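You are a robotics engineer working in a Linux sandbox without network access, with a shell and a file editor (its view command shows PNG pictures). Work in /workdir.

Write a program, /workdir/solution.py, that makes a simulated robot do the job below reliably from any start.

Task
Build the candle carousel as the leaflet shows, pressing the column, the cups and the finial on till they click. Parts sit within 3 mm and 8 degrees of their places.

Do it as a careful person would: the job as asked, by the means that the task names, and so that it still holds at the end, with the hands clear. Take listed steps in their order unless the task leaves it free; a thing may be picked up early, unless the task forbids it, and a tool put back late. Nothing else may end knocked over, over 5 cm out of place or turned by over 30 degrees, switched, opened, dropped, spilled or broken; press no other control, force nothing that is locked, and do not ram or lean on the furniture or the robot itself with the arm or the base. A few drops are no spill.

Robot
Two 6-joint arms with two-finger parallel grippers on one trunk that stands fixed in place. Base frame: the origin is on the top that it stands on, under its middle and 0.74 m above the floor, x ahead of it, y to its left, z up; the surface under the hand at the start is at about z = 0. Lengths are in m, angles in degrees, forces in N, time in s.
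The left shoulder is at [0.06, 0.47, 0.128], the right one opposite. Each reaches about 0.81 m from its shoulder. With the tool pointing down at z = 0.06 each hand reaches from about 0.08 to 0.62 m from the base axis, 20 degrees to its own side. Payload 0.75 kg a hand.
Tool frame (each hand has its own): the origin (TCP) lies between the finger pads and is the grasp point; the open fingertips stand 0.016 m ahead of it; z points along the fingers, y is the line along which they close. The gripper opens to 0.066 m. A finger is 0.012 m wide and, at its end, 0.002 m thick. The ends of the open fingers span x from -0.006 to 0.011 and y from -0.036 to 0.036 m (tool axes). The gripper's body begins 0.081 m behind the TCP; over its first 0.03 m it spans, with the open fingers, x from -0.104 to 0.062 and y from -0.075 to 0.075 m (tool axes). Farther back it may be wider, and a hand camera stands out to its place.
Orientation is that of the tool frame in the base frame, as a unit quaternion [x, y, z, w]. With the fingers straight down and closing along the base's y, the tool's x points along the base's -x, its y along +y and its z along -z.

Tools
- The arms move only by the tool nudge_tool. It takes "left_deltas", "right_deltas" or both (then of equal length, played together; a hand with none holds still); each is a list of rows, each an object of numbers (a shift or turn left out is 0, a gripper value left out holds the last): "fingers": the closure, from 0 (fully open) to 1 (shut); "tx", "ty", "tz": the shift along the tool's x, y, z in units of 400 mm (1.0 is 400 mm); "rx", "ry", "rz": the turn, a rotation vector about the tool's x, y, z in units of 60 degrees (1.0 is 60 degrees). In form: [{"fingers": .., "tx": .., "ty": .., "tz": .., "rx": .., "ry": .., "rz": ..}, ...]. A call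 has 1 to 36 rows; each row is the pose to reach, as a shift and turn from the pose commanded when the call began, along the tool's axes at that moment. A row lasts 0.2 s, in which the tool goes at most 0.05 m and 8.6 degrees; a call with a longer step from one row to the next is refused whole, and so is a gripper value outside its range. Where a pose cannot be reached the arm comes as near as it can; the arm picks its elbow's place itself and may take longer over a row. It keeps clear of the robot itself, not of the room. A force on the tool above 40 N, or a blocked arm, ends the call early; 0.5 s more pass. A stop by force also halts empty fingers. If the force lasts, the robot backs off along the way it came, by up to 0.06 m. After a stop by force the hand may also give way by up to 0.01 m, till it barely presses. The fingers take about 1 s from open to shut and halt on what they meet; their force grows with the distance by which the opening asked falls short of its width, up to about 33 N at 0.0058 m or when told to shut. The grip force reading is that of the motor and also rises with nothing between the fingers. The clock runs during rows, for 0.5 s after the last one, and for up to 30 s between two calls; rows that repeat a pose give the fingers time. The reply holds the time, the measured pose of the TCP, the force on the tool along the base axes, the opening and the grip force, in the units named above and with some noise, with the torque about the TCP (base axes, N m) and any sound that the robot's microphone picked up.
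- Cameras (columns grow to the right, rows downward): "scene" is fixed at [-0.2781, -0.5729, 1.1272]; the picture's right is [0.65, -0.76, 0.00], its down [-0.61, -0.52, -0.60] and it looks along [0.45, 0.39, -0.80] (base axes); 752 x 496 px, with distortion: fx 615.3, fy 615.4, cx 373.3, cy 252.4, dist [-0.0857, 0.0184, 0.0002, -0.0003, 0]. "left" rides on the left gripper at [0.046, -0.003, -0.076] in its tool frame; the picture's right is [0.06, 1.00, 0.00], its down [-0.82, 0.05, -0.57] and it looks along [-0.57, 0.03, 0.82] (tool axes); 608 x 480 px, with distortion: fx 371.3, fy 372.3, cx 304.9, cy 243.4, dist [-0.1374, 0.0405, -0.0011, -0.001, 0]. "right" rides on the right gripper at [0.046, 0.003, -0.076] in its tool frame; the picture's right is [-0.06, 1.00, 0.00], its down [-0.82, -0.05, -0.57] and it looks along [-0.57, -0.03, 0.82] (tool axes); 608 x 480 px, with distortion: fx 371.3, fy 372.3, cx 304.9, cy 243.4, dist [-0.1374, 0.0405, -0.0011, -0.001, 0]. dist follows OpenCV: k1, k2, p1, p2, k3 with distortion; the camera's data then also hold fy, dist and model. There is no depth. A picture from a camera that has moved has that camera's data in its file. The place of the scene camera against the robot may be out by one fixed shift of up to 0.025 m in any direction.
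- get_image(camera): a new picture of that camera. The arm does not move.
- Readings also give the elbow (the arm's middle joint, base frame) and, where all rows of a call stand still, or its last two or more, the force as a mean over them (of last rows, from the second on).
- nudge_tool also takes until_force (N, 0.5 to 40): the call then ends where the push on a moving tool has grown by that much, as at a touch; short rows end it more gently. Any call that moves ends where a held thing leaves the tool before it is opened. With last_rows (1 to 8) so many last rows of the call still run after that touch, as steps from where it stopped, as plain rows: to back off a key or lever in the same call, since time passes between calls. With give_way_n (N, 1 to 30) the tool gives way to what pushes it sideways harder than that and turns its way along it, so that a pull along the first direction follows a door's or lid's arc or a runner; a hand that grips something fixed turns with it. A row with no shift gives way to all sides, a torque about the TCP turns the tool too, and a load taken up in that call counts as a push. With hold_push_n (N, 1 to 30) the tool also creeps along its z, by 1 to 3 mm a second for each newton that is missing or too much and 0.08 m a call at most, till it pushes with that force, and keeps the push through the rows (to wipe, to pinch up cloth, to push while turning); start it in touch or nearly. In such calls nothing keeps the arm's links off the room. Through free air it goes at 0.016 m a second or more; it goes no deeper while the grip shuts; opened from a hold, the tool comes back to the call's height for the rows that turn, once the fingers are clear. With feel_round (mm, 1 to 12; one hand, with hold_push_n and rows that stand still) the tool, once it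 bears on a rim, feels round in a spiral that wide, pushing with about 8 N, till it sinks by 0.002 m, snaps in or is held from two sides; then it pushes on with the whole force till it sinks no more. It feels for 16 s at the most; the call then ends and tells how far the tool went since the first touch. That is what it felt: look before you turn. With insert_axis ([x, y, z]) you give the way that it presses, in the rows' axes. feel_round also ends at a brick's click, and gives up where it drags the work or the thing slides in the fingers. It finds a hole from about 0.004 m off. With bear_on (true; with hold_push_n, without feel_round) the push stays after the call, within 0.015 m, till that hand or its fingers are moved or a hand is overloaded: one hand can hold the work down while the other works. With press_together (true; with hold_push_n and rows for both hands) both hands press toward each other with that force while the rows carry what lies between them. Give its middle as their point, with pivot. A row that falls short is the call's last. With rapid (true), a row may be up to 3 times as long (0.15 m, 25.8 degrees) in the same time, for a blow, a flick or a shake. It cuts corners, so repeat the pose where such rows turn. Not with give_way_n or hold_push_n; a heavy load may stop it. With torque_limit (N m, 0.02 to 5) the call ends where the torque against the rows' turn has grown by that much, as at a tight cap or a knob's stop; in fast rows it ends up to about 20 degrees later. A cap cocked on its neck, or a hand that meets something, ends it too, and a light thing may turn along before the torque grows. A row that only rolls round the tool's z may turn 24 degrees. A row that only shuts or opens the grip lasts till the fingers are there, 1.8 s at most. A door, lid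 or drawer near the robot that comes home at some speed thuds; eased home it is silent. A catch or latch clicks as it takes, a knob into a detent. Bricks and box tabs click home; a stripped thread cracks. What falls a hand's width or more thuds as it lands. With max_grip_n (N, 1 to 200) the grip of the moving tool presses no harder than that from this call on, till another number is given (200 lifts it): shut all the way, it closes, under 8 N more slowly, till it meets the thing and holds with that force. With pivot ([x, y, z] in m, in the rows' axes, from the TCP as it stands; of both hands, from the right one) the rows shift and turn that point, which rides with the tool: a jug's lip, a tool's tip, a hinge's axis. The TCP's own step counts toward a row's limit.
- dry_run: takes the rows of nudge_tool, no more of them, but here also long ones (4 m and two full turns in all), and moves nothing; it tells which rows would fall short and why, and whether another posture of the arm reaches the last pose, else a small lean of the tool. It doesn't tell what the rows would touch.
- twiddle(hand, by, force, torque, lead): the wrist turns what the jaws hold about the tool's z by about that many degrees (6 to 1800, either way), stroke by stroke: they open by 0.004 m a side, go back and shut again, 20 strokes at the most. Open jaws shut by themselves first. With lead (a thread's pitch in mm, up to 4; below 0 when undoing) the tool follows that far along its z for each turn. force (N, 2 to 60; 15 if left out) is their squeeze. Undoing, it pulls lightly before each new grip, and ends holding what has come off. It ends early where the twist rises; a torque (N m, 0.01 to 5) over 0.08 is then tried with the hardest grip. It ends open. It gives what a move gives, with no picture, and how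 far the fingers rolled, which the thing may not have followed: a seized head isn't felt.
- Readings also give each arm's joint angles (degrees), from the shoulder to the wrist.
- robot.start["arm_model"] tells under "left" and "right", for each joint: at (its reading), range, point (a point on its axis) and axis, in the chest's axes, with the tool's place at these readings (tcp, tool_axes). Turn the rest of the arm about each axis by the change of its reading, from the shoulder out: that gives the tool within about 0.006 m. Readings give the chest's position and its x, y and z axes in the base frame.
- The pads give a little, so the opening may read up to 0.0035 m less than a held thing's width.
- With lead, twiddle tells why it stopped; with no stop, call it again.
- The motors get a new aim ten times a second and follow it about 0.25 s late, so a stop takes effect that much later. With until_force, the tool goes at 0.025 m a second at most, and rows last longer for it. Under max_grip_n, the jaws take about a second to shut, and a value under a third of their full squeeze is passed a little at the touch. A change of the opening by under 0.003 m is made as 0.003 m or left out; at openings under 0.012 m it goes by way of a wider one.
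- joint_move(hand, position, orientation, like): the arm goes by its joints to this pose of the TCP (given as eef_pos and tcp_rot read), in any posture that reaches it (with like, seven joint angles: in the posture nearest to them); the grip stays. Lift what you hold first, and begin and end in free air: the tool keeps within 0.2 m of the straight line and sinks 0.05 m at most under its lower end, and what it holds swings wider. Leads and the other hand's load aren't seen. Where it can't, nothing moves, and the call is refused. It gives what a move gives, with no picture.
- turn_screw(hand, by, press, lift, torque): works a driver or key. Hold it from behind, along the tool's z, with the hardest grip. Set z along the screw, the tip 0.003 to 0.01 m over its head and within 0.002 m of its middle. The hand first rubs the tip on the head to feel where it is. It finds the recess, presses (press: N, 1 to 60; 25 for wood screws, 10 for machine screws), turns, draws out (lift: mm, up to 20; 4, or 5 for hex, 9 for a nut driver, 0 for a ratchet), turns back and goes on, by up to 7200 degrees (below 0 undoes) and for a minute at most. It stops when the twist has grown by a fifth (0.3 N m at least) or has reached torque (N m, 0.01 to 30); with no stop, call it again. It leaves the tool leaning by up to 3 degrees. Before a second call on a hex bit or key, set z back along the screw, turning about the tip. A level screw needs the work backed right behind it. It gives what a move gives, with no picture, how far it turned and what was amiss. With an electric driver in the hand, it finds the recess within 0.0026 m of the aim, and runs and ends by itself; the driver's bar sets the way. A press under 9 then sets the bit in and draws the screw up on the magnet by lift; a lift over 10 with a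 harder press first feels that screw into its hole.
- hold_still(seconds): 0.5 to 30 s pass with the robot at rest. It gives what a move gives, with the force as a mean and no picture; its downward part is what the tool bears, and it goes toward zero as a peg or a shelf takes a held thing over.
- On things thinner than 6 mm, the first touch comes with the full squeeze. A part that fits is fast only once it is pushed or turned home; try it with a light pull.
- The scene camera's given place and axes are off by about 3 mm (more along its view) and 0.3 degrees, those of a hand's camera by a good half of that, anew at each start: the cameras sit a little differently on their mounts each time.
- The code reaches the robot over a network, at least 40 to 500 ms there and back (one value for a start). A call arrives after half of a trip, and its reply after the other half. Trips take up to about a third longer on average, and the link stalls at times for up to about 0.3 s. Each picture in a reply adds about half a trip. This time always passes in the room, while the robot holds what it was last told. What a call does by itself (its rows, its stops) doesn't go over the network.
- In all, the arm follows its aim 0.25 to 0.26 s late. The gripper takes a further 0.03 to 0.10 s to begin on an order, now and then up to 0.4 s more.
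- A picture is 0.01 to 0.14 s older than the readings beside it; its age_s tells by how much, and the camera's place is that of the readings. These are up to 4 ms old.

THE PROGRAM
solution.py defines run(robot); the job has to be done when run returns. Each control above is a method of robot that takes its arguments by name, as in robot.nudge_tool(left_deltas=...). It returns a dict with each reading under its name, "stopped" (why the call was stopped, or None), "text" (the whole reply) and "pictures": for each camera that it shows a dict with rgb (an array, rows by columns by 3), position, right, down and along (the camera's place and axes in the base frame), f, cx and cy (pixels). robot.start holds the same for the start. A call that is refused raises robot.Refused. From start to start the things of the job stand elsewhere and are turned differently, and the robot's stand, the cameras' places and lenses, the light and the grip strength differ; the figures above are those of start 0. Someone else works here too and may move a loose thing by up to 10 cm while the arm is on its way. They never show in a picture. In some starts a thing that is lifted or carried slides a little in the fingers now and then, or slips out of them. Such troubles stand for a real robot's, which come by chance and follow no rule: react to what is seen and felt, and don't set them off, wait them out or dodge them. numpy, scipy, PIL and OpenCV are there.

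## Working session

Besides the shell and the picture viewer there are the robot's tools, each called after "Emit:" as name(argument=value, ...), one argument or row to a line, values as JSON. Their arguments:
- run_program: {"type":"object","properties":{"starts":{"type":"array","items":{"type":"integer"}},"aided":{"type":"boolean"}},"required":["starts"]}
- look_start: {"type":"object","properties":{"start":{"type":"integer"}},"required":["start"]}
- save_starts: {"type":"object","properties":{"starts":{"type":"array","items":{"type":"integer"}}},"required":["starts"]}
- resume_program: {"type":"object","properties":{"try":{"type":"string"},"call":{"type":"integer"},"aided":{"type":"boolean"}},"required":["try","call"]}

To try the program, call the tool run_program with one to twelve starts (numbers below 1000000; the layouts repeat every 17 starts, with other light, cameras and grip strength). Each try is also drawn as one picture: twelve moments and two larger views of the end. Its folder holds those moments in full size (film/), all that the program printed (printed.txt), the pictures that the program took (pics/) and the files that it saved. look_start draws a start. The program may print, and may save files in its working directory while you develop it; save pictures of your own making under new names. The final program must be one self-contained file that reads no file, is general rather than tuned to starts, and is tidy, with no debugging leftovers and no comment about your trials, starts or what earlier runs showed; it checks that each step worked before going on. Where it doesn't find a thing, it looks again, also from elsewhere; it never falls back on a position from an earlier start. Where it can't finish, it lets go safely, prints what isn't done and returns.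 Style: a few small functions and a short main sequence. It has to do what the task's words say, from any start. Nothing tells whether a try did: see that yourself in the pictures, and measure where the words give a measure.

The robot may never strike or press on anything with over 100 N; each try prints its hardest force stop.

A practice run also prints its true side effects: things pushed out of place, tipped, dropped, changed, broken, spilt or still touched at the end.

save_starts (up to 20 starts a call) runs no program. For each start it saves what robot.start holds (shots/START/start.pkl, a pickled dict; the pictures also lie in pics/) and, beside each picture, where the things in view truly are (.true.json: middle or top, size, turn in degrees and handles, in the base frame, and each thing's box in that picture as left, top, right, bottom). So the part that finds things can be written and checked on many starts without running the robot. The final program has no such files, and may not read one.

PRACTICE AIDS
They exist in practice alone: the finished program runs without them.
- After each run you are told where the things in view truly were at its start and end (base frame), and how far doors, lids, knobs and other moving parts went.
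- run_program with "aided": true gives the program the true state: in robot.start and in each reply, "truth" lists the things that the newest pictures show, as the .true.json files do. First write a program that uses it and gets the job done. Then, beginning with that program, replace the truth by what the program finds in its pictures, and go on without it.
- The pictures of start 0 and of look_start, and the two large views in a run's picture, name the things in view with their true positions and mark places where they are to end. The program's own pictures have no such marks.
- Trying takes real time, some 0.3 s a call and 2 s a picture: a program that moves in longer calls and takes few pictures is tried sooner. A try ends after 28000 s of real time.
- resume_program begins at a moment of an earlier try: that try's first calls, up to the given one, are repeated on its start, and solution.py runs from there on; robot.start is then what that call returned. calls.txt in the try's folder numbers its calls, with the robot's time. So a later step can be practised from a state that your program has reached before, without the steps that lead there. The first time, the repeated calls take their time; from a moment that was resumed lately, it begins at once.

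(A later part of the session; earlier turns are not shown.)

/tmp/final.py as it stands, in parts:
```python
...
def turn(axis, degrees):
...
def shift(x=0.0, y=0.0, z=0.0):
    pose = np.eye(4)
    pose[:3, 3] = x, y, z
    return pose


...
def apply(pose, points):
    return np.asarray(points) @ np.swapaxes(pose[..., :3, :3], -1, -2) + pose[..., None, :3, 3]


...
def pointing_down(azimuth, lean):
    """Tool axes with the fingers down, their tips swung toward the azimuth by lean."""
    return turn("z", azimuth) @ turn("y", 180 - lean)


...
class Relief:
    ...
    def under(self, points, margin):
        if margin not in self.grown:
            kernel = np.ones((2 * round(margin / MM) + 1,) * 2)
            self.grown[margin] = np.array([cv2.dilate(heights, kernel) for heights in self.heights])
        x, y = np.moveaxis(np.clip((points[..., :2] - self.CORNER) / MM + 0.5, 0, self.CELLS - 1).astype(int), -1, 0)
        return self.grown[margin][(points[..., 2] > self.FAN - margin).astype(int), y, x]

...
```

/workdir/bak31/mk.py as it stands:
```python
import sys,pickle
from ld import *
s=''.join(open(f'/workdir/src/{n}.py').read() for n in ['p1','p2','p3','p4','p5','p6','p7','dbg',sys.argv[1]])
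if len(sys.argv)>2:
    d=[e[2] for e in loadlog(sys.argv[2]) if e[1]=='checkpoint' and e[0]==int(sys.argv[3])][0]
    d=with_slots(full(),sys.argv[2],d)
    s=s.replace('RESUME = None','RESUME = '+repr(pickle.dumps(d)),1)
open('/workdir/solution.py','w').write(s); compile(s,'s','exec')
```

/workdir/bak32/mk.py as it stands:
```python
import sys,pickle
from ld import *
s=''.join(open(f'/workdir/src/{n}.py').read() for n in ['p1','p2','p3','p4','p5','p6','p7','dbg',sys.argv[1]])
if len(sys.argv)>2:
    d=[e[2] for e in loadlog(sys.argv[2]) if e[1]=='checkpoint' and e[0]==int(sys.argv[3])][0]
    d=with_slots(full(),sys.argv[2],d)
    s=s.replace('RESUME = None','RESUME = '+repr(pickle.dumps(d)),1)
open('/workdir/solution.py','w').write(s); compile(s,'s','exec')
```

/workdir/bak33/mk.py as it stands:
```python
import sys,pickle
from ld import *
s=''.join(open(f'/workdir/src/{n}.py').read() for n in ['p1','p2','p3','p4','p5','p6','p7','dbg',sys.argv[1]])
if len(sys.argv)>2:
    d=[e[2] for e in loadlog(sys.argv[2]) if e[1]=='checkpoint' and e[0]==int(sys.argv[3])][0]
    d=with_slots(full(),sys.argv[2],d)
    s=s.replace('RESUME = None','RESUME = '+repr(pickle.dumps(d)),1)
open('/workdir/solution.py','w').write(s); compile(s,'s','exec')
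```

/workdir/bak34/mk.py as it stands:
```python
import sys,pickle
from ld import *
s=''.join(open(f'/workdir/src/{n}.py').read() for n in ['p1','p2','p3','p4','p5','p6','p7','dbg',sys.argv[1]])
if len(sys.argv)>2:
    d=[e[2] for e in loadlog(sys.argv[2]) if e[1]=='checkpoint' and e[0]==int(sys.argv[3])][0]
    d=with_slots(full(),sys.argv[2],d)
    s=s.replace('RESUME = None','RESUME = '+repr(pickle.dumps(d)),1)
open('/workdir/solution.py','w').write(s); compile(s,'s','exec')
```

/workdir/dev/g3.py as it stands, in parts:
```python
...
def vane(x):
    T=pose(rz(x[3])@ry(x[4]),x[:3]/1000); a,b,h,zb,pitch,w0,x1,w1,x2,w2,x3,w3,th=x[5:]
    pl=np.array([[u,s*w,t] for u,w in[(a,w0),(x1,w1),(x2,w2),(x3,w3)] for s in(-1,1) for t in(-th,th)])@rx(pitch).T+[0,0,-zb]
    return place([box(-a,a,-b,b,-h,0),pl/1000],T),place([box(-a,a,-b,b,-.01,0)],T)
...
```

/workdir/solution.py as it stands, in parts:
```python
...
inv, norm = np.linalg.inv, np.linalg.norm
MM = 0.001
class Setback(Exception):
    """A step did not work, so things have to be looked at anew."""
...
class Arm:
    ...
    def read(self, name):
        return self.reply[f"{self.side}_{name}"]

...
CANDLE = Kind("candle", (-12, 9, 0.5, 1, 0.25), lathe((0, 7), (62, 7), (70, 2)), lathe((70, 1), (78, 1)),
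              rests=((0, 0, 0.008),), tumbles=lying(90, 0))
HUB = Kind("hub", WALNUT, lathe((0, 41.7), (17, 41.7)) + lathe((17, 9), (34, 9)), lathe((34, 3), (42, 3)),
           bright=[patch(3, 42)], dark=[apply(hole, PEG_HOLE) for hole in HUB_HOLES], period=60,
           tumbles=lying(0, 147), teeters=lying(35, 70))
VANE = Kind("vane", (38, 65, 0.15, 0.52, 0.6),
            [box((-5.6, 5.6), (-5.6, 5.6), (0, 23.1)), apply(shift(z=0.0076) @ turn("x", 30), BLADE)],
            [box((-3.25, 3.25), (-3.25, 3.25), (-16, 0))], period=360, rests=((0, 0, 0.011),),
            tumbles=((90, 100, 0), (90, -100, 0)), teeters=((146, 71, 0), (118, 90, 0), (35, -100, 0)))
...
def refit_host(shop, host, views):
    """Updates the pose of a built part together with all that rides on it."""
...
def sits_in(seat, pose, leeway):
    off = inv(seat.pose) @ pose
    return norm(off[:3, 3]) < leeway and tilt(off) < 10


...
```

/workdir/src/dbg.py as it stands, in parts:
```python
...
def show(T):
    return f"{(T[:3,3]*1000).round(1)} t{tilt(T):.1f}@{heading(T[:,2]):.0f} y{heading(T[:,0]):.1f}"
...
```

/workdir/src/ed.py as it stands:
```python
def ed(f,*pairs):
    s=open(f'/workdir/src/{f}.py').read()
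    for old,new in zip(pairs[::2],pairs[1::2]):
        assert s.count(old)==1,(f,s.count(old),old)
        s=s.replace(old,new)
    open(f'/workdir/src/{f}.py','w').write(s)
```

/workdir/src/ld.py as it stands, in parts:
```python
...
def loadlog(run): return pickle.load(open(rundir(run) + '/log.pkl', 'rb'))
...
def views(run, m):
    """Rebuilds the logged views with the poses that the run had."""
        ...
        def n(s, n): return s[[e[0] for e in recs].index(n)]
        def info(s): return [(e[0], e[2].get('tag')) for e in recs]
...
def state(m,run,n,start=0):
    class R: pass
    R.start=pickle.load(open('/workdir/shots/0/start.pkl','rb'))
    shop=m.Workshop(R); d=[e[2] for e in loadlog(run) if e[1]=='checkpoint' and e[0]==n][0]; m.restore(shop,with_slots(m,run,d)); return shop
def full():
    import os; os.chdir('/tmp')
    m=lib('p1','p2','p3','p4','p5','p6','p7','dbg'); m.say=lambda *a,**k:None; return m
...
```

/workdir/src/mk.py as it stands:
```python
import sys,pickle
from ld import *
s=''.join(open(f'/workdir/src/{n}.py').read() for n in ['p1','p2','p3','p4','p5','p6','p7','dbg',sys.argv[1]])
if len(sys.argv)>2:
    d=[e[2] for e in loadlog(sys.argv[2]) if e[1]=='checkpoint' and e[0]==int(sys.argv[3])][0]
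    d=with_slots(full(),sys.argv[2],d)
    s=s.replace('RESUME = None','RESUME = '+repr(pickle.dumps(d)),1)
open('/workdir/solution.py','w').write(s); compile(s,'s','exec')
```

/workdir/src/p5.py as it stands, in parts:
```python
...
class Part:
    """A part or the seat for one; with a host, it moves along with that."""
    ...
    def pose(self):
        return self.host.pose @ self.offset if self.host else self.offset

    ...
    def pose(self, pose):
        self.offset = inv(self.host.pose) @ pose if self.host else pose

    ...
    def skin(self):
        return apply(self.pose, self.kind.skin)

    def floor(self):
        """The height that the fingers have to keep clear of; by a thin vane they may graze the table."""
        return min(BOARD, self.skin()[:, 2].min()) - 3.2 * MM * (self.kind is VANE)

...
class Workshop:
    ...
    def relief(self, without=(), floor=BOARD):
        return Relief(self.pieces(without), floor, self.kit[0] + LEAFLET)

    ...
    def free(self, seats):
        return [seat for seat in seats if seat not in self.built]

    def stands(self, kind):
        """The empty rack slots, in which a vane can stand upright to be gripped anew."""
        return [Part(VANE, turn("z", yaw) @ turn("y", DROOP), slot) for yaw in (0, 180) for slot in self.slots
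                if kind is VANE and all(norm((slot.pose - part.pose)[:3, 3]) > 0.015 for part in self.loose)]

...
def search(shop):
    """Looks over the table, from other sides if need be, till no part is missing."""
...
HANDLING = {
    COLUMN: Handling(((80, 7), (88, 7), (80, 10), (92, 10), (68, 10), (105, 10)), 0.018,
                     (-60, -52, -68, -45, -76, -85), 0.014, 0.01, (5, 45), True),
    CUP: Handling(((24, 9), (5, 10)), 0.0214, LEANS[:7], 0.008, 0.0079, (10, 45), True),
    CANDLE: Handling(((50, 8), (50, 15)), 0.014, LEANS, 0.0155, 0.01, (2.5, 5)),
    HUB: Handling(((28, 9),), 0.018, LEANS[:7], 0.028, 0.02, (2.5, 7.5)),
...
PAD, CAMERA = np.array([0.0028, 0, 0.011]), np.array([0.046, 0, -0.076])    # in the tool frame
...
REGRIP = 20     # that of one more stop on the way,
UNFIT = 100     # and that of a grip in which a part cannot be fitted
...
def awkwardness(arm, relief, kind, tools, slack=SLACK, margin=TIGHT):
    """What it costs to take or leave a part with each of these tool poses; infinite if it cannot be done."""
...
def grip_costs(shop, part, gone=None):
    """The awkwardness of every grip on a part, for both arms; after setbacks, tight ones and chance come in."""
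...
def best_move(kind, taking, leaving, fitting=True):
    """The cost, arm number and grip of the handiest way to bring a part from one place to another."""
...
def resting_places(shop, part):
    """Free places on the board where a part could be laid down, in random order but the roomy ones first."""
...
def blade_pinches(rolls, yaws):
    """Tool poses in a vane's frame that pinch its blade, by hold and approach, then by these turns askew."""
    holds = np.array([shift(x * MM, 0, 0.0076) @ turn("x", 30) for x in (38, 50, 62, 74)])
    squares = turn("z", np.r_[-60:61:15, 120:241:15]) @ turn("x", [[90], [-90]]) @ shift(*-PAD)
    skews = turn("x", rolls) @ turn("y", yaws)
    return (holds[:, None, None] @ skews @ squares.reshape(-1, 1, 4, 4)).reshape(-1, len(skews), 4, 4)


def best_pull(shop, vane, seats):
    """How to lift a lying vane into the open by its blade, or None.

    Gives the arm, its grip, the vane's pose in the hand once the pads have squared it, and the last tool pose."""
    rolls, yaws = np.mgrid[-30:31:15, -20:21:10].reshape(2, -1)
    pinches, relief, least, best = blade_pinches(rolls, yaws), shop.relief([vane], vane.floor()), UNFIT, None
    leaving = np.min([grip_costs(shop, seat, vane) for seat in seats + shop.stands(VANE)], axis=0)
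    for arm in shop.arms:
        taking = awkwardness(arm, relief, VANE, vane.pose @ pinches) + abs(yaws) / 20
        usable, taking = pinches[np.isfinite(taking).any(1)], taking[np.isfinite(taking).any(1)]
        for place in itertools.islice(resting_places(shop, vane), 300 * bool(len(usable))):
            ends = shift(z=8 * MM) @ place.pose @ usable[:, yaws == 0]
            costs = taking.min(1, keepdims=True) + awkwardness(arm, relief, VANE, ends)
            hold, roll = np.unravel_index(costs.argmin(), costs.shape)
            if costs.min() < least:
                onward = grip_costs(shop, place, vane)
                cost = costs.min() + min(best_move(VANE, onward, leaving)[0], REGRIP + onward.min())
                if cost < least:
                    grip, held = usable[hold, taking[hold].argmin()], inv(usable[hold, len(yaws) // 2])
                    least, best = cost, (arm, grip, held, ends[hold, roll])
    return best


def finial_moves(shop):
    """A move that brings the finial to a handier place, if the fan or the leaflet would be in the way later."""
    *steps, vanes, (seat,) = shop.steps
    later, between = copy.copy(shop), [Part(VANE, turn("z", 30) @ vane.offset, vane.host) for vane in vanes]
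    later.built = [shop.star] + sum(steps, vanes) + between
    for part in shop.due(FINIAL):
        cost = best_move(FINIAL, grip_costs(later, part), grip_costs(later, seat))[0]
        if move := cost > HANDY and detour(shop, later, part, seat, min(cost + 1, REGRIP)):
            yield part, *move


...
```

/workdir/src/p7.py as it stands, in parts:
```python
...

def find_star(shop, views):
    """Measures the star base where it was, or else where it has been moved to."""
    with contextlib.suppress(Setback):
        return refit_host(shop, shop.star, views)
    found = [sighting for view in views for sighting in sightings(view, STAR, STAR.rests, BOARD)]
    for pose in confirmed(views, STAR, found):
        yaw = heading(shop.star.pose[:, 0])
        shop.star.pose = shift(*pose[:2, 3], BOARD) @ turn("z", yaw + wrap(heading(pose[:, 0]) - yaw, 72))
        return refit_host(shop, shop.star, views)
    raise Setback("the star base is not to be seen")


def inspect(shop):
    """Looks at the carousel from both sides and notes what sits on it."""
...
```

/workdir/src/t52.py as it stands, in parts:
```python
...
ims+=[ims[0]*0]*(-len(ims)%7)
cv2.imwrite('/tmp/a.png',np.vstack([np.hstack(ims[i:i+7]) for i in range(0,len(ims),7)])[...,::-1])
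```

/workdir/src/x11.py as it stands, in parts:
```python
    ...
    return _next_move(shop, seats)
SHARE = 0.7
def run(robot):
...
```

```bash
cd /workdir/src; export OMP_NUM_THREADS=1; grep -E "PULL|pulled|laid|SHOVE|SETBACK|MOVE|NOTE|search|touch" /workdir/runs/038_start471/say.txt | cut -c1-170; python mk.py x11 033_start452 915
```

```text
[124 1656s] search [0.5 0.2 0. ] 0 [] 
[128 1669s] search [0.5 0.2 0. ] 3 [] 
[128 1669s] PULL left [423.3  74.8  18.1] t90.5@-53 y36.9 tool [489.2 114.7  41.7] t175.0@-148 y-143.0 to [241.4 256.8  22.7] t60.5@-8 y88.1
[142 1712s] pulled 0.0009
[145 1717s] laid 0.0009 [0.8, -0.9, 0.7]
[147 1721s] SETBACK a vane lay where no hand could take it
[160 1750s] search [0.2 0.3 0. ] 0 [] ['[240.8 260.   15.6] t90.5@1 y91.0']
[162 1753s] search [0.2 0.3 0. ] 3 [] ['[240.6 260.4  17.1] t90.7@1 y91.0']
[162 1753s] MOVE vane left from [240.6 260.4  17.1] t90.7@1 y91.0 to [ 282.8 -227.    18.5] t90.0@-66 y24.1 False lean 135
[203 1827s] MOVE vane right from [ 284.5 -229.4   19.4] t90.0@-63 y26.7 to [ 410.2 -226.8   40.7] t2.6@-180 y-180.0 True lean 60
[248 1908s] touch vane True [ 0.1 -0.3]
[250 1911s] MOVE vane right from [ 409.  -228.9   40.8] t2.6@-180 y-180.0 to [338.5 -18.8 206.4] t0.6@3 y-81.6 True lean 30
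[288 1962s] touch vane True [ 0.  -0.3]
[292 1967s] MOVE finial left from [492.  180.   17.4] t5.7@-161 y-161.0 to [334.6  11.6 220.5] t1.1@-100 y7.3 True lean 30
[332 2022s] touch finial True [-0.4  0.1]
[356 2054s] NOTE nudge_tool  ['heard: snap']
```

Emit:
resume_program(
  try="033_start452",
  call=915,
  aided=true,
)

```text
start 452: the program ran to its end; ended at 1776 s after 79 calls; force stops 0; side effects: none; picture: runs/039_start452/film.png
truly, at the start (base frame, m): star base middle [0.337, 0.008, 0.03], turned -90.0 degrees; carousel candle middle [0.303, 0.371, 0.059], turned -90.0 degrees; carousel candle middle [0.303, 0.327, 0.059], turned -90.0 degrees; carousel candle middle [0.303, 0.283, 0.059], turned -90.0 degrees; carousel candle middle [0.303, 0.239, 0.059], turned -90.0 degrees; carousel candle middle [0.303, 0.195, 0.059], turned -90.0 degrees; fan hub middle [0.468, -0.127, 0.033], turned -90.0 degrees; fan vane middle [0.443, 0.37, 0.041], turned 0.0 degrees; fan vane middle [0.443, 0.308, 0.041], turned 0.0 degrees; fan vane middle [0.443, 0.246, 0.041], turned 0.0 degrees; fan vane middle [0.443, -0.23, 0.041], turned 0.0 degrees; fan vane middle [0.443, -0.292, 0.041], turned 0.0 degrees; fan vane middle [0.443, -0.354, 0.041], turned 0.0 degrees; centre column middle [0.481, 0.027, 0.027], turned -117.0 degrees; candle cup middle [0.168, -0.237, 0.015], turned -73.0 degrees; candle cup middle [0.365, -0.168, 0.027], turned -7.0 degrees
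truly, at the end (base frame, m): star base middle [0.337, 0.008, 0.03], turned -90.0 degrees; carousel candle middle [0.354, 0.088, 0.086], turned -11.0 degrees; carousel candle middle [0.26, -0.042, 0.086], turned -9.0 degrees; carousel candle middle [0.26, 0.058, 0.086], turned -120.0 degrees; fan hub middle [0.328, 0.008, 0.207], turned 24.0 degrees; fan vane middle [0.452, 0.121, 0.025], turned 55.0 degrees; fan vane middle [0.27, 0.05, 0.204], turned 144.0 degrees; fan vane middle [0.32, -0.063, 0.204], turned -96.0 degrees; fan vane middle [0.262, -0.02, 0.202], turned -156.0 degrees; fan vane middle [0.335, 0.079, 0.207], turned 84.0 degrees; fan vane middle [0.385, -0.034, 0.207], turned -36.0 degrees; centre column middle [0.328, 0.008, 0.124], turned -161.0 degrees; candle cup middle [0.354, 0.088, 0.049], turned 41.0 degrees; candle cup middle [0.26, 0.058, 0.049], turned -43.0 degrees; candle cup middle [0.26, -0.041, 0.049], turned 23.0 degrees; napkin middle [0.325, 0.564, 0.023], its own corners [[0.228, 0.603, 0.001], [0.301, 0.511, 0.001], [0.281, 0.551, 0.054], [0.438, 0.549, 0.001]], 19% lying open
dropped
vanes done
```

```bash
cd /workdir/src; export OMP_NUM_THREADS=1; grep -E "DROP|PULL|pulled|laid|SHOVE|SETBACK|MOVE|NOTE|search.* 3 |touch|Error" /workdir/runs/039_start452/say.txt | cut -c1-170; python mk.py x11 033_start454 896; sed -i 's/^SHARE = 0.7/SHARE = 0.85/' /workdir/solution.py
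```

```text
[929 1609s] DROP [414.4 130.7 210. ] t7.4@-107 y15.1
[930 1610s] NOTE nudge_tool  ['heard: thud']
[930 1610s] SETBACK dropped
[953 1666s] search [0.4 0.1 0. ] 3 ['candle'] ['[439.1  85.4  18.9] t88.8@145 y54.6']
```

Emit:
resume_program(
  try="033_start454",
  call=896,
  aided=true,
)

```text
start 454: the program ran to its end; ended at 1861 s after 201 calls; force stops 0; side effects: none; picture: runs/040_start454/film.png
truly, at the start (base frame, m): star base middle [0.337, 0.008, 0.03], turned -90.0 degrees; carousel candle middle [0.303, 0.371, 0.059], turned -90.0 degrees; carousel candle middle [0.303, 0.327, 0.059], turned -90.0 degrees; carousel candle middle [0.303, 0.283, 0.059], turned -90.0 degrees; carousel candle middle [0.303, 0.239, 0.059], turned -90.0 degrees; carousel candle middle [0.303, 0.195, 0.059], turned -90.0 degrees; fan hub middle [0.468, -0.127, 0.033], turned -90.0 degrees; fan vane middle [0.443, 0.37, 0.041], turned 0.0 degrees; fan vane middle [0.443, 0.308, 0.041], turned 0.0 degrees; fan vane middle [0.443, 0.246, 0.041], turned 0.0 degrees; fan vane middle [0.443, -0.23, 0.041], turned 0.0 degrees; fan vane middle [0.443, -0.292, 0.04], turned 0.0 degrees; fan vane middle [0.443, -0.354, 0.041], turned 0.0 degrees; centre column middle [0.484, 0.172, 0.027], turned -110.0 degrees; candle cup middle [0.2, -0.333, 0.018], turned -102.0 degrees; candle cup middle [0.32, -0.184, 0.027], turned 95.0 degrees
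truly, at the end (base frame, m): star base middle [0.337, 0.008, 0.03], turned -90.0 degrees; carousel candle middle [0.261, -0.041, 0.087], turned 19.0 degrees; carousel candle middle [0.354, 0.088, 0.086], turned 4.0 degrees; carousel candle middle [0.412, 0.008, 0.086], turned 49.0 degrees; carousel candle middle [0.261, 0.058, 0.086], turned 109.0 degrees; carousel candle middle [0.353, -0.071, 0.087], turned -47.0 degrees; fan hub middle [0.328, 0.009, 0.207], turned -113.0 degrees; fan vane middle [0.501, 0.058, 0.019], turned -44.0 degrees; fan vane middle [0.3, -0.057, 0.205], turned -113.0 degrees; fan vane middle [0.285, 0.065, 0.203], turned 127.0 degrees; fan vane middle [0.355, 0.074, 0.206], turned 67.0 degrees; fan vane middle [0.257, -0.001, 0.203], turned -173.0 degrees; fan vane middle [0.371, -0.048, 0.208], turned -53.0 degrees; centre column middle [0.328, 0.008, 0.124], turned 37.0 degrees; candle cup middle [0.412, 0.008, 0.049], turned 126.0 degrees; candle cup middle [0.26, -0.041, 0.049], turned 118.0 degrees
dropped
a vane lay where no hand could take it
a vane lay where no hand could take it
a vane lay where no hand could take it
a vane lay where no hand could take it
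a vane lay where no hand could take it
a vane lay where no hand could take it
a vane lay where no hand could take it
a vane lay where no hand could take it
GIVEN UP
```

```bash
cd /workdir/src; export OMP_NUM_THREADS=1; grep -E "DROP|PULL|pulled|laid|SHOVE|SETBACK|MOVE|NOTE|search.* 3 |touch|Error" /workdir/runs/040_start454/say.txt | cut -c1-170
```

```text
[914 1358s] DROP [412.5  62.5 289.8] t9.5@144 y5.0
[915 1360s] NOTE nudge_tool  ['heard: thud']
[915 1360s] SETBACK dropped
[939 1415s] search [0.4 0.1 0. ] 3 [] ['[486.6  92.9  33. ] t128.1@-143 y-44.2']
[939 1415s] SETBACK a vane lay where no hand could take it
[957 1468s] search [0.4 0.2 0. ] 3 [] ['[549.4 214.4  22.3] t80.6@-179 y-89.3']
[957 1468s] SETBACK a vane lay where no hand could take it
[983 1542s] search [0.4 0.2 0. ] 3 [] ['[486.7  93.4  34.3] t127.9@-144 y-44.3']
[983 1542s] SETBACK a vane lay where no hand could take it
[1004 1601s] search [0.4 0.2 0. ] 3 [] ['[473.9  90.2  34.7] t52.8@35 y-44.5']
[1004 1601s] SETBACK a vane lay where no hand could take it
[1024 1655s] search [0.4 0.2 0. ] 3 [] ['[473.1  90.2  34.8] t51.7@35 y-44.4']
[1024 1655s] SETBACK a vane lay where no hand could take it
[1044 1714s] search [0.4 0.2 0. ] 3 [] ['[471.1  90.9  35.8] t52.3@36 y-44.0']
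[1044 1714s] SETBACK a vane lay where no hand could take it
[1065 1773s] search [0.3 0.2 0. ] 3 ['vane'] []
[1077 1807s] SETBACK a vane lay where no hand could take it
[1097 1860s] search [0.4 0.2 0. ] 3 [] ['[485.6  93.9  35. ] t127.0@-143 y-44.0']
[1097 1860s] SETBACK a vane lay where no hand could take it
```

```bash
cp /workdir/final_v1.py /workdir/solution.py; cd /workdir/src; export OMP_NUM_THREADS=1; sed -n '/^\[930 /,$p' /workdir/runs/039_start452/say.txt | grep -v "confirm vane" | cut -c1-150 | awk 'NR<32 || /search/' | head -70; python - <<'E'
from ld import *
m=full(); t=[]
for run,k in (('039_start452',[0,1,2,3]),('040_start454',[0,1,2,3])):
    V=views(run,m); ns=[n for n,_ in V.info()]; ns=[n for n in ns if n>(930 if '452' in run else 915)]
    t+=[cv2.putText(cv2.resize(V.n(ns[i]).rgb[...,::-1].copy(),(410,320),interpolation=cv2.INTER_AREA),f'{run[-3:]} {ns[i]}',(4,20),0,0.7,(0,255,255),2) for i in k]
cv2.imwrite('/tmp/a.png',np.vstack([np.hstack(t[i:i+4]) for i in range(0,8,4)]))
E
```

```text
[930 1610s] NOTE nudge_tool  ['heard: thud']
[930 1610s] SETBACK dropped
[930 1610s] checkpoint
[943 1640s] host star base 0.84 0.53 [ 0.2  0.5 -2. ] [334.5   7.4  11.8] t0.2@16 y-0.1 1
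[943 1640s] examine candle 0.95 0.54 [0.1 0.6 0.3] 0.3
[943 1640s] examine candle 0.70 0.15 [0.  0.2 0. ] 0.4
[943 1640s] examine candle 0.92 0.48 [-0.5 -0.3  0.1] 0.7
[943 1640s] examine candle 0.38 0.40 [-0.4  1.4  1.9] 2.8
[943 1640s] examine candle 0.90 0.38 [ 0.7 -2.8 -0.1] 2.0
[949 1654s] search [0.4 0.1 0. ] 0 ['candle'] ['[439.3  85.2  18.1] t88.0@145 y54.3']
[953 1666s] search [0.4 0.1 0. ] 3 ['candle'] ['[439.1  85.4  18.9] t88.8@145 y54.6']
[956 1674s] search [0.4 0.1 0. ] 0 ['candle'] ['[439.   85.5  19.1] t88.8@145 y54.6']
[958 1680s] search [0.4 0.2 0. ] 0 ['candle'] ['[439.   85.5  19.1] t88.9@145 y54.6']
[960 1686s] search [0.2 0.1 0. ] 0 ['candle'] ['[439.   85.5  19.1] t88.9@145 y54.6']
[962 1690s] search [0.2 0.2 0. ] 0 ['candle'] ['[439.   85.5  19.1] t88.9@145 y54.6']
[968 1705s] search [ 0.4 -0.1  0. ] 0 ['candle'] ['[439.   85.5  19.1] t88.9@145 y54.6']
[974 1721s] search [0.4 0.3 0. ] 0 ['candle'] ['[439.   85.5  19.1] t88.9@145 y54.6']
[981 1740s] search [ 0.2 -0.1  0. ] 0 ['candle'] ['[439.   85.5  19.1] t88.9@145 y54.6']
[987 1758s] search [0.2 0.3 0. ] 0 ['candle'] ['[439.   85.5  19.1] t88.9@145 y54.6']
[992 1770s] search [ 0.4 -0.2  0. ] 0 ['candle'] ['[439.   85.5  19.1] t88.9@145 y54.6']
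[994 1776s] confirm candle 0.66 0.91 2 [267.6 -41.9  45.6] t0.1@-140 y1.7
[994 1776s] search [ 0.2 -0.2  0. ] 0 [] ['[267.6 -41.9  45.6] t0.1@-140 y-139.9', '[439.   85.5  19.1] t88.9@145 y54.6']
[994 1776s] checkpoint
```

View /tmp/a.png

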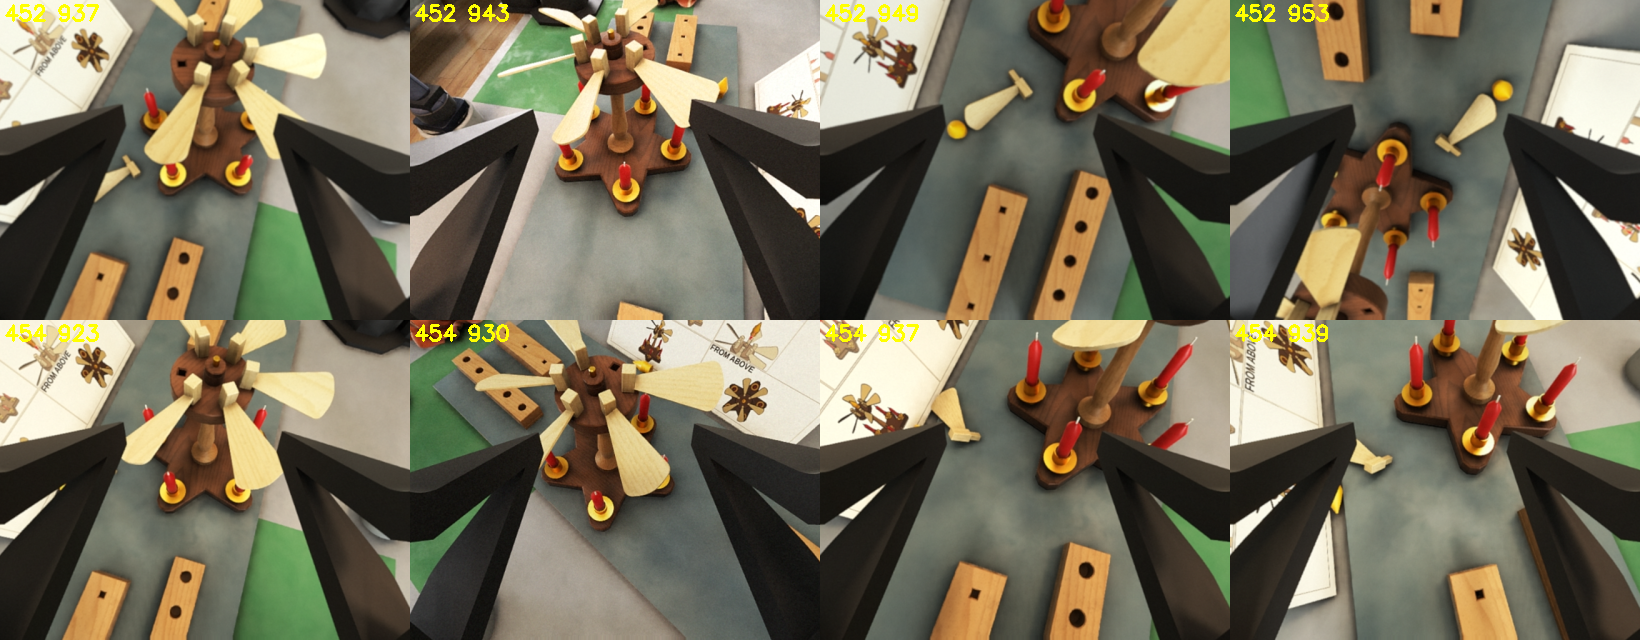

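```bash
cd /workdir/src; export OMP_NUM_THREADS=1; cat > t71.py <<'E'
from ld import *
import time,itertools
m=full(); np_=np
ns=[e[0] for e in loadlog('040_start454') if e[1]=='checkpoint']; print(ns)
shop=state(m,'040_start454',939); shop.stumbles=2
part=[p for p in shop.loose if p.kind is m.VANE][0]
print(shop.kit,m.show(part.pose),part.skin().min(0)*1000,part.skin().max(0)*1000,[m.show(p.pose) for p in shop.loose])
print('grips',np.isfinite(m.grip_costs(shop,part)).sum())
points, slack = part.skin(), -m.HANDLING[part.kind].width
middle = (part.middle() + m.apply(part.pose, [[0, 0, m.HANDLING[part.kind].holds[0][0] * m.MM]])[0]) / 2
low, before, after = points[:, 2].min(), shop.relief(floor=part.floor()), shop.relief([part], part.floor())
postures = m.pointing_down(*np.mgrid[0:360:30, -60:61:15].reshape(2, -1)) @ m.shift(-m.PAD[0], 0, -0.016)
for bearing in range(0,360,20):
  out=''
  for length in (0.03,0.06,0.09):
    way = m.turn("z", bearing)[:3, :3]
    along, across, _ = ((points - middle) @ way).T
    start, goal = middle + way[:, 0] * (along[abs(across) < 0.012].min() - m.SLACK), m.shift(*way[:, 0] * length)
    swept = np.concatenate(np.linspace(points, m.apply(goal, points), 5)[1:])
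    tools = m.shift(*start[:2], low + 6 * m.MM) @ postures
    ends = goal @ m.shift(*way[:, 0] * m.SLACK) @ tools
    a=[np.isfinite(m.awkwardness(arm, before, part.kind, tools, slack)) for arm in shop.arms]; b=[np.isfinite(m.awkwardness(arm, after, part.kind, ends, slack)) for arm in shop.arms]
    out+=f' | long {int(np.ptp(along) > np.ptp(across) + 0.04)} blocked {int(after.under(swept, 0).max() > low + 5 * m.MM)} start {np.sum(a,1)} both {np.sum(np.logical_and(a,b),1)} then {m.grip_costs(shop, m.Part(part.kind, goal @ part.pose), part).min():.0f}'
  print(bearing,out)
E
python t71.py; grep -n "def take_stock" -B2 -A12 p7.py; grep -n "def best_shove" -A24 p5.py
```

```text
[915, 939, 939, 957, 957, 983, 983, 1004, 1004, 1024, 1024, 1044, 1044, 1077, 1077, 1097]
[0.3 0. ] [486.6  92.9  33. ] t128.1@-143 y-44.2 [466.3  20.2   5.2] [550.6 104.4  45.9] ['[499.1  85.1  22.8] t81.9@107 y107.4', '[486.6  92.9  33. ] t128.1@-143 y-44.2']
grips 0
0  | long 0 blocked 1 start [0 0] both [0 0] then inf | long 0 blocked 1 start [0 0] both [0 0] then inf | long 0 blocked 1 start [0 0] both [0 0] then inf
20  | long 0 blocked 1 start [0 0] both [0 0] then inf | long 0 blocked 1 start [0 0] both [0 0] then inf | long 0 blocked 1 start [0 0] both [0 0] then inf
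40  | long 0 blocked 1 start [0 0] both [0 0] then inf | long 0 blocked 1 start [0 0] both [0 0] then inf | long 0 blocked 1 start [0 0] both [0 0] then inf
60  | long 0 blocked 1 start [0 0] both [0 0] then inf | long 0 blocked 1 start [0 0] both [0 0] then inf | long 0 blocked 1 start [0 0] both [0 0] then inf
80  | long 0 blocked 1 start [0 2] both [0 0] then inf | long 0 blocked 1 start [0 2] both [0 0] then inf | long 0 blocked 1 start [0 2] both [0 0] then 1
100  | long 0 blocked 1 start [0 1] both [0 0] then inf | long 0 blocked 1 start [0 1] both [0 0] then 5 | long 0 blocked 1 start [0 1] both [0 0] then 1
120  | long 0 blocked 1 start [0 4] both [0 0] then inf | long 0 blocked 1 start [0 4] both [0 0] then 1 | long 0 blocked 1 start [0 4] both [0 0] then 1
140  | long 1 blocked 1 start [0 0] both [0 0] then inf | long 1 blocked 1 start [0 0] both [0 0] then 1 | long 1 blocked 1 start [0 0] both [0 0] then 1
160  | long 0 blocked 1 start [0 0] both [0 0] then inf | long 0 blocked 1 start [0 0] both [0 0] then 1 | long 0 blocked 0 start [0 0] both [0 0] then 1
180  | long 0 blocked 1 start [0 0] both [0 0] then inf | long 0 blocked 1 start [0 0] both [0 0] then 2 | long 0 blocked 1 start [0 0] both [0 0] then 1
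200  | long 0 blocked 1 start [0 0] both [0 0] then inf | long 0 blocked 1 start [0 0] both [0 0] then inf | long 0 blocked 1 start [0 0] both [0 0] then 2
220  | long 0 blocked 1 start [0 0] both [0 0] then inf | long 0 blocked 1 start [0 0] both [0 0] then inf | long 0 blocked 1 start [0 0] both [0 0] then inf
240  | long 0 blocked 1 start [0 0] both [0 0] then inf | long 0 blocked 1 start [0 0] both [0 0] then inf | long 0 blocked 1 start [0 0] both [0 0] then inf
260  | long 0 blocked 1 start [0 0] both [0 0] then inf | long 0 blocked 1 start [0 0] both [0 0] then inf | long 0 blocked 1 start [0 0] both [0 0] then inf
280  | long 0 blocked 1 start [0 0] both [0 0] then inf | long 0 blocked 1 start [0 0] both [0 0] then inf | long 0 blocked 1 start [0 0] both [0 0] then inf
300  | long 0 blocked 1 start [3 0] both [0 0] then inf | long 0 blocked 1 start [3 0] both [2 0] then inf | long 0 blocked 1 start [3 0] both [1 0] then 1
320  | long 1 blocked 1 start [6 0] both [0 0] then inf | long 1 blocked 1 start [6 0] both [1 0] then inf | long 1 blocked 1 start [6 0] both [0 0] then inf
340  | long 0 blocked 1 start [3 0] both [0 0] then inf | long 0 blocked 1 start [3 0] both [0 0] then inf | long 0 blocked 1 start [3 0] both [0 0] then inf
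111-
112-
113:def take_stock(shop):
114-    """Finds out how things stand, at the start or after a setback."""
115-    if not shop.built:
116-        return prepare(shop)
117-    if shop.busy:
118-        back_off(shop, shop.busy)
119-    inspect(shop)
120-    search(shop)
121-
122-
123-def finish(shop, troubles):
124-    """Sets down what is still held, takes the hands clear and tells what is not done."""
125-    for arm in shop.arms:
329:def best_shove(shop, part):
330-    """The arm and its tool poses before and after a push that brings a part to where it is easier to take."""
331-    points, slack, options = part.skin(), -HANDLING[part.kind].width, [(UNFIT, None, None, None)]
332-    middle = (part.middle() + apply(part.pose, [[0, 0, HANDLING[part.kind].holds[0][0] * MM]])[0]) / 2
333-    low, before, after = points[:, 2].min(), shop.relief(floor=part.floor()), shop.relief([part], part.floor())
334-    postures = pointing_down(*np.mgrid[0:360:30, -60:61:15].reshape(2, -1)) @ shift(-PAD[0], 0, -0.016)
335-    for bearing, length in shop.dice.uniform([0, 0.025], [360, 0.1], (50, 2)):
336-        way = turn("z", bearing)[:3, :3]
337-        along, across, _ = ((points - middle) @ way).T
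338-        start, goal = middle + way[:, 0] * (along[abs(across) < 0.012].min() - SLACK), shift(*way[:, 0] * length)
339-        swept = np.concatenate(np.linspace(points, apply(goal, points), 5)[1:])
340-        meets_board = low < BOARD / 2 and swept[:, 0].max() > shop.kit[0] + BOARD_EDGES[0] and way[0, 0] > -0.2
341-        if meets_board or np.ptp(along) > np.ptp(across) + 0.04 or after.under(swept, 0).max() > low + 5 * MM:
342-            continue
343-        tools = shift(*start[:2], low + 6 * MM) @ postures
344-        ends = goal @ shift(*way[:, 0] * SLACK) @ tools
345-        then = min(grip_costs(shop, Part(part.kind, goal @ part.pose), part).min() + 20 * length, REGRIP)
346-        for arm in shop.arms:
347-            costs = awkwardness(arm, before, part.kind, tools, slack) + awkwardness(arm, after, part.kind, ends, slack)
348-            options.append((costs.min() + then, arm, tools[costs.argmin()], ends[costs.argmin()]))
349-    return min(options, key=lambda option: option[0])[1:]
350-
351-
352-def blade_pinches(rolls, yaws):
353-    """Tool poses in a vane's frame that pinch its blade, by hold and approach, then by these turns askew."""
```

```bash
cd /workdir/src; export OMP_NUM_THREADS=1; grep -n "^def inspect" -A20 p7.py; python - <<'E'
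from ed import ed
ed('p7','''    find_star(shop, views)
    for seats in shop.steps:
        for seat in seats:
            if seat.kind is HUB and seat in shop.built:
                with contextlib.suppress(Setback):
                    refit_host(shop, seat, views)
''','''    find_star(shop, views)
    for hub in [part for part in shop.built if part.kind is HUB]:
        with contextlib.suppress(Setback):
            refit_host(shop, hub, views)
    for seats in shop.steps:
        for seat in seats:
''','''    inspect(shop)
    search(shop)

''','''    inspect(shop)
    search(shop)
    for seat, part in itertools.product(shop.free(shop.steps[2]), shop.loose):
        if part.kind is CANDLE and seat.host in shop.built and sits_in(seat, part.pose, 4 * MM):
            shop.loose.remove(part)
            shop.built.append(seat)
            raise Setback("a candle that was missed stands in its cup after all")

''')
s=open('/workdir/src/p5.py').read()
a,b=s.index('def best_pull'),s.index('def finial_moves')
s=s[:a]+'''def best_pull(shop, vane, seats):
    """How to lift a lying vane into the open by its blade, or None.

    Gives the arm, its grip, the vane's pose in the hand once the pads have squared it, and the last tool pose."""
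    rolls, yaws = np.mgrid[-30:31:15, -20:21:10].reshape(2, -1)
    pinches, relief, options = blade_pinches(rolls, yaws), shop.relief([vane], vane.floor()), [(UNFIT, None)]
    leaving = np.min([grip_costs(shop, seat, vane) for seat in seats + shop.stands(VANE)], axis=0)
    for arm in shop.arms:
        taking = awkwardness(arm, relief, VANE, vane.pose @ pinches) + abs(yaws) / 20
        usable, taking = pinches[np.isfinite(taking).any(1)], taking[np.isfinite(taking).any(1)]
        for place in itertools.islice(resting_places(shop, vane), 300 * bool(len(usable))):
            ends = shift(z=8 * MM) @ place.pose @ usable[:, yaws == 0]
            costs = taking.min(1, keepdims=True) + awkwardness(arm, relief, VANE, ends)
            hold, roll = np.unravel_index(costs.argmin(), costs.shape)
            if np.isfinite(costs.min()):
                onward = grip_costs(shop, place, vane)
                then = min(best_move(VANE, onward, leaving)[0], REGRIP + onward.min())
                grip, held = usable[hold, taking[hold].argmin()], inv(usable[hold, len(yaws) // 2])
                options.append((costs.min() + then, (arm, grip, held, ends[hold, roll])))
    return min(options, key=lambda option: option[0])[1]


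'''+s[b:]
open('/workdir/src/p5.py','w').write(s)
E
cat > t72.py <<'E'
from ld import *
m=full(); m.say=lambda *a,**k:print(*a)
shop=state(m,'039_start452',930); V=views('039_start452',m); vs=[V.n(937),V.n(943)]
print(m.show(shop.steps[3][0].pose))
shop.look=lambda *a,**k: vs.pop(0)
m.inspect(shop); print(len(shop.built))
E
python t72.py; python mk.py x11 033_start452 915; cp /workdir/solution.py /workdir/harness.py
```

```text
54:def inspect(shop):
55-    """Looks at the carousel from both sides and notes what sits on it."""
56-    top = max(part.skin()[:, 2].max() for part in shop.built)
57-    point = np.r_[shop.star.pose[:2, 3], max(0.04, top - 0.1)]
58-    sides = (1, -1) if shop.busy is shop.arms[0] else (-1, 1)
59-    views = [shop.look(point + [0, 0.02 * side, 0], 2 * shop.stumbles + (side < 0), side) for side in sides]
60-    find_star(shop, views)
61-    for seats in shop.steps:
62-        for seat in seats:
63-            if seat.kind is HUB and seat in shop.built:
64-                with contextlib.suppress(Setback):
65-                    refit_host(shop, seat, views)
66-            bare = not any(part.host is seat for part in shop.built)
67-            if bare and not (seat in shop.built and HANDLING[seat.kind].clicks):
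68-                examine(shop, seat, views, 10 * MM)
69-        if shop.free(seats):
70-            break
71-
72-
73-def advance(shop, seats):
74-    """Makes the next move toward filling these seats."""
[335.8   7.1 185.9] t3.1@-156 y53.9
host star base 0.84 0.53 [ 0.2  0.5 -2. ] [334.5   7.4  11.8] t0.2@16 y-0.1 1
host hub 0.77 0.71 [-1.1 -0.3  3.3] [334.9   7.2 187.1] t2.9@-147 y53.8 1
examine candle 0.97 0.55 [0.  0.5 0.3] 0.3
examine candle 0.85 0.19 [-0.1  0.8  0. ] 0.4
examine candle 0.98 0.43 [-0.4 -0.1  0.1] 0.5
examine candle 0.65 0.17 [-0.2 -0.7  0. ] 0.3
examine candle 0.90 0.38 [ 0.7 -2.8 -0.1] 2.0
examine vane 0.94 0.74 [-0.2 -0.3  0. ] 0.7
examine vane 0.92 0.69 [-0.1  0.4 -0.4] 2.8
examine vane 0.90 0.83 [ 0.4  1.1 -0.4] 3.7
examine vane 0.97 0.67 [-0.8 -0.3 -0.2] 0.8
examine vane 0.89 0.66 [-0.1 -0.1 -0.2] 1.6
examine vane 0.17 0.83 [1.1 0.9 0.9] 3.6
18
```

Emit:
resume_program(
  try="033_start452",
  call=915,
  aided=true,
)

```text
start 452: the program ran to its end; ended at 2336 s after 341 calls; force stops 0; side effects: none; picture: runs/041_start452/film.png
truly, at the start (base frame, m): star base middle [0.337, 0.008, 0.03], turned -90.0 degrees; carousel candle middle [0.303, 0.371, 0.059], turned -90.0 degrees; carousel candle middle [0.303, 0.327, 0.059], turned -90.0 degrees; carousel candle middle [0.303, 0.283, 0.059], turned -90.0 degrees; carousel candle middle [0.303, 0.239, 0.059], turned -90.0 degrees; carousel candle middle [0.303, 0.195, 0.059], turned -90.0 degrees; fan hub middle [0.468, -0.127, 0.033], turned -90.0 degrees; fan vane middle [0.443, 0.37, 0.041], turned 0.0 degrees; fan vane middle [0.443, 0.308, 0.041], turned 0.0 degrees; fan vane middle [0.443, 0.246, 0.041], turned 0.0 degrees; fan vane middle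 [0.443, -0.23, 0.041], turned 0.0 degrees; fan vane middle [0.443, -0.292, 0.041], turned 0.0 degrees; fan vane middle [0.443, -0.354, 0.041], turned 0.0 degrees; centre column middle [0.481, 0.027, 0.027], turned -117.0 degrees; candle cup middle [0.168, -0.237, 0.015], turned -73.0 degrees; candle cup middle [0.365, -0.168, 0.027], turned -7.0 degrees
truly, at the end (base frame, m): star base middle [0.337, 0.008, 0.03], turned -90.0 degrees; carousel candle middle [0.354, 0.088, 0.086], turned -11.0 degrees; carousel candle middle [0.412, 0.008, 0.086], turned 45.0 degrees; carousel candle middle [0.26, -0.042, 0.086], turned -9.0 degrees; carousel candle middle [0.26, 0.058, 0.086], turned -120.0 degrees; carousel candle middle [0.354, -0.072, 0.086], turned -83.0 degrees; fan hub middle [0.328, 0.009, 0.207], turned 109.0 degrees; fan vane middle [0.305, 0.076, 0.202], turned 109.0 degrees; fan vane middle [0.281, -0.045, 0.208], turned -131.0 degrees; fan vane middle [0.398, -0.005, 0.207], turned -11.0 degrees; fan vane middle [0.351, -0.059, 0.209], turned -71.0 degrees; fan vane middle [0.258, 0.022, 0.204], turned 169.0 degrees; fan vane middle [0.374, 0.062, 0.204], turned 49.0 degrees; centre column middle [0.328, 0.008, 0.124], turned -161.0 degrees; candle cup middle [0.354, -0.072, 0.049], turned 5.0 degrees; candle cup middle [0.354, 0.088, 0.049], turned 41.0 degrees
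dropped
a vane lay where no hand could take it
a vane lay where no hand could take it
a vane lay where no hand could take it
the left arm does not reach that far
vanes done
```

```bash
cp /workdir/final_v1.py /workdir/solution.py; grep -E "DROP|PULL|pulled|laid|SHOVE|SETBACK|MOVE|NOTE|search.* 3 |touch|Error" /workdir/runs/041_start452/say.txt | cut -c1-170
```

```text
[931 1610s] DROP [426.4 131.  214.5] t3.6@-113 y16.2
[932 1612s] NOTE nudge_tool  ['heard: thud']
[932 1612s] SETBACK dropped
[955 1669s] search [0.4 0.1 0. ] 3 [] ['[459.8  74.5  18.6] t89.2@157 y67.0']
[955 1669s] PULL left [459.8  74.5  18.6] t89.2@157 y67.0 tool [469.9 117.5  35.3] t160.9@-115 y-112.6 to [501.8 240.1  30.2] t119.5@161 y76.9
[969 1702s] pulled 0.001
[972 1707s] laid 0.001 [-1.5, 1.0, 0.4]
[974 1712s] SETBACK a vane lay where no hand could take it
[989 1749s] search [0.5 0.3 0. ] 3 [] ['[507.5 238.9  19.4] t89.1@165 y75.1']
[989 1749s] PULL left [507.5 238.9  19.4] t89.1@165 y75.1 tool [519.1 311.6  45. ] t168.9@80 y-104.9 to [404.7 145.   30.2] t119.5@39 y-45.0
[1000 1774s] pulled 0.001
[1004 1783s] laid 0.001 [0.2, -0.3, 1.8]
[1006 1788s] SETBACK a vane lay where no hand could take it
[1031 1858s] search [0.5 0.1 0. ] 3 [] ['[403.2 137.1  19.2] t88.6@51 y-39.4']
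[1069 1948s] PULL left [403.2 137.1  19.2] t88.6@51 y-39.4 tool [433.9 122.8  36. ] t141.3@-53 y117.4 to [409.9 175.8  30.2] t119.5@-1 y-85.3
[1083 1976s] pulled 0.001
[1086 1981s] laid 0.001 [0.9, -0.5, 1.1]
[1088 1986s] SETBACK a vane lay where no hand could take it
[1108 2038s] search [0.4 0.2 0. ] 3 [] ['[403.9 178.5  17.6] t89.1@2 y-87.7']
[1108 2038s] MOVE vane left from [403.9 178.5  17.6] t89.1@2 y-87.7 to [410.8 370.1  40.7] t2.6@180 y179.8 True lean -60
[1146 2112s] touch vane True [-0.3 -0.9]
[1168 2155s] MOVE vane left from [409.2 372.5  40.6] t2.6@180 y179.8 to [356.   28.2 203.5] t5.2@30 y44.1 True lean 30
[1187 2195s] SETBACK the left arm does not reach that far
[1252 2329s] touch vane True [ 0.1 -0.1]
```

```bash
cd /workdir/src; cat fin.py; python fin.py; wc /workdir/solution.py; md5sum /workdir/solution.py /workdir/final_v1.py; grep -nE "say\(|truth|pickle|open\(" /workdir/solution.py
```

```text
"""Builds the final file: p1..p7 without the development lines."""
import re,sys
s=''.join(open(f'/workdir/src/{n}.py').read() for n in ['p1','p2','p3','p4','p5','p6','p7'])
s=''.join(l for l in s.splitlines(True) if not re.match(r'\s*(say|checkpoint)\(',l))
compile(s,'s','exec')
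open(sys.argv[1] if len(sys.argv)>1 else '/workdir/solution.py','w').write(s)
print(len(s.splitlines()),'lines')
for i,l in enumerate(s.splitlines(),1):
    if len(l)>120: print(i,len(l),l.strip()[:70])
1840 lines
 1840 11490 93467 /workdir/solution.py
b01e5a48fa00e72768bd754340173c7b  /workdir/solution.py
18ce3cb3695d6e9b3ec93582ad89d373  /workdir/final_v1.py
```

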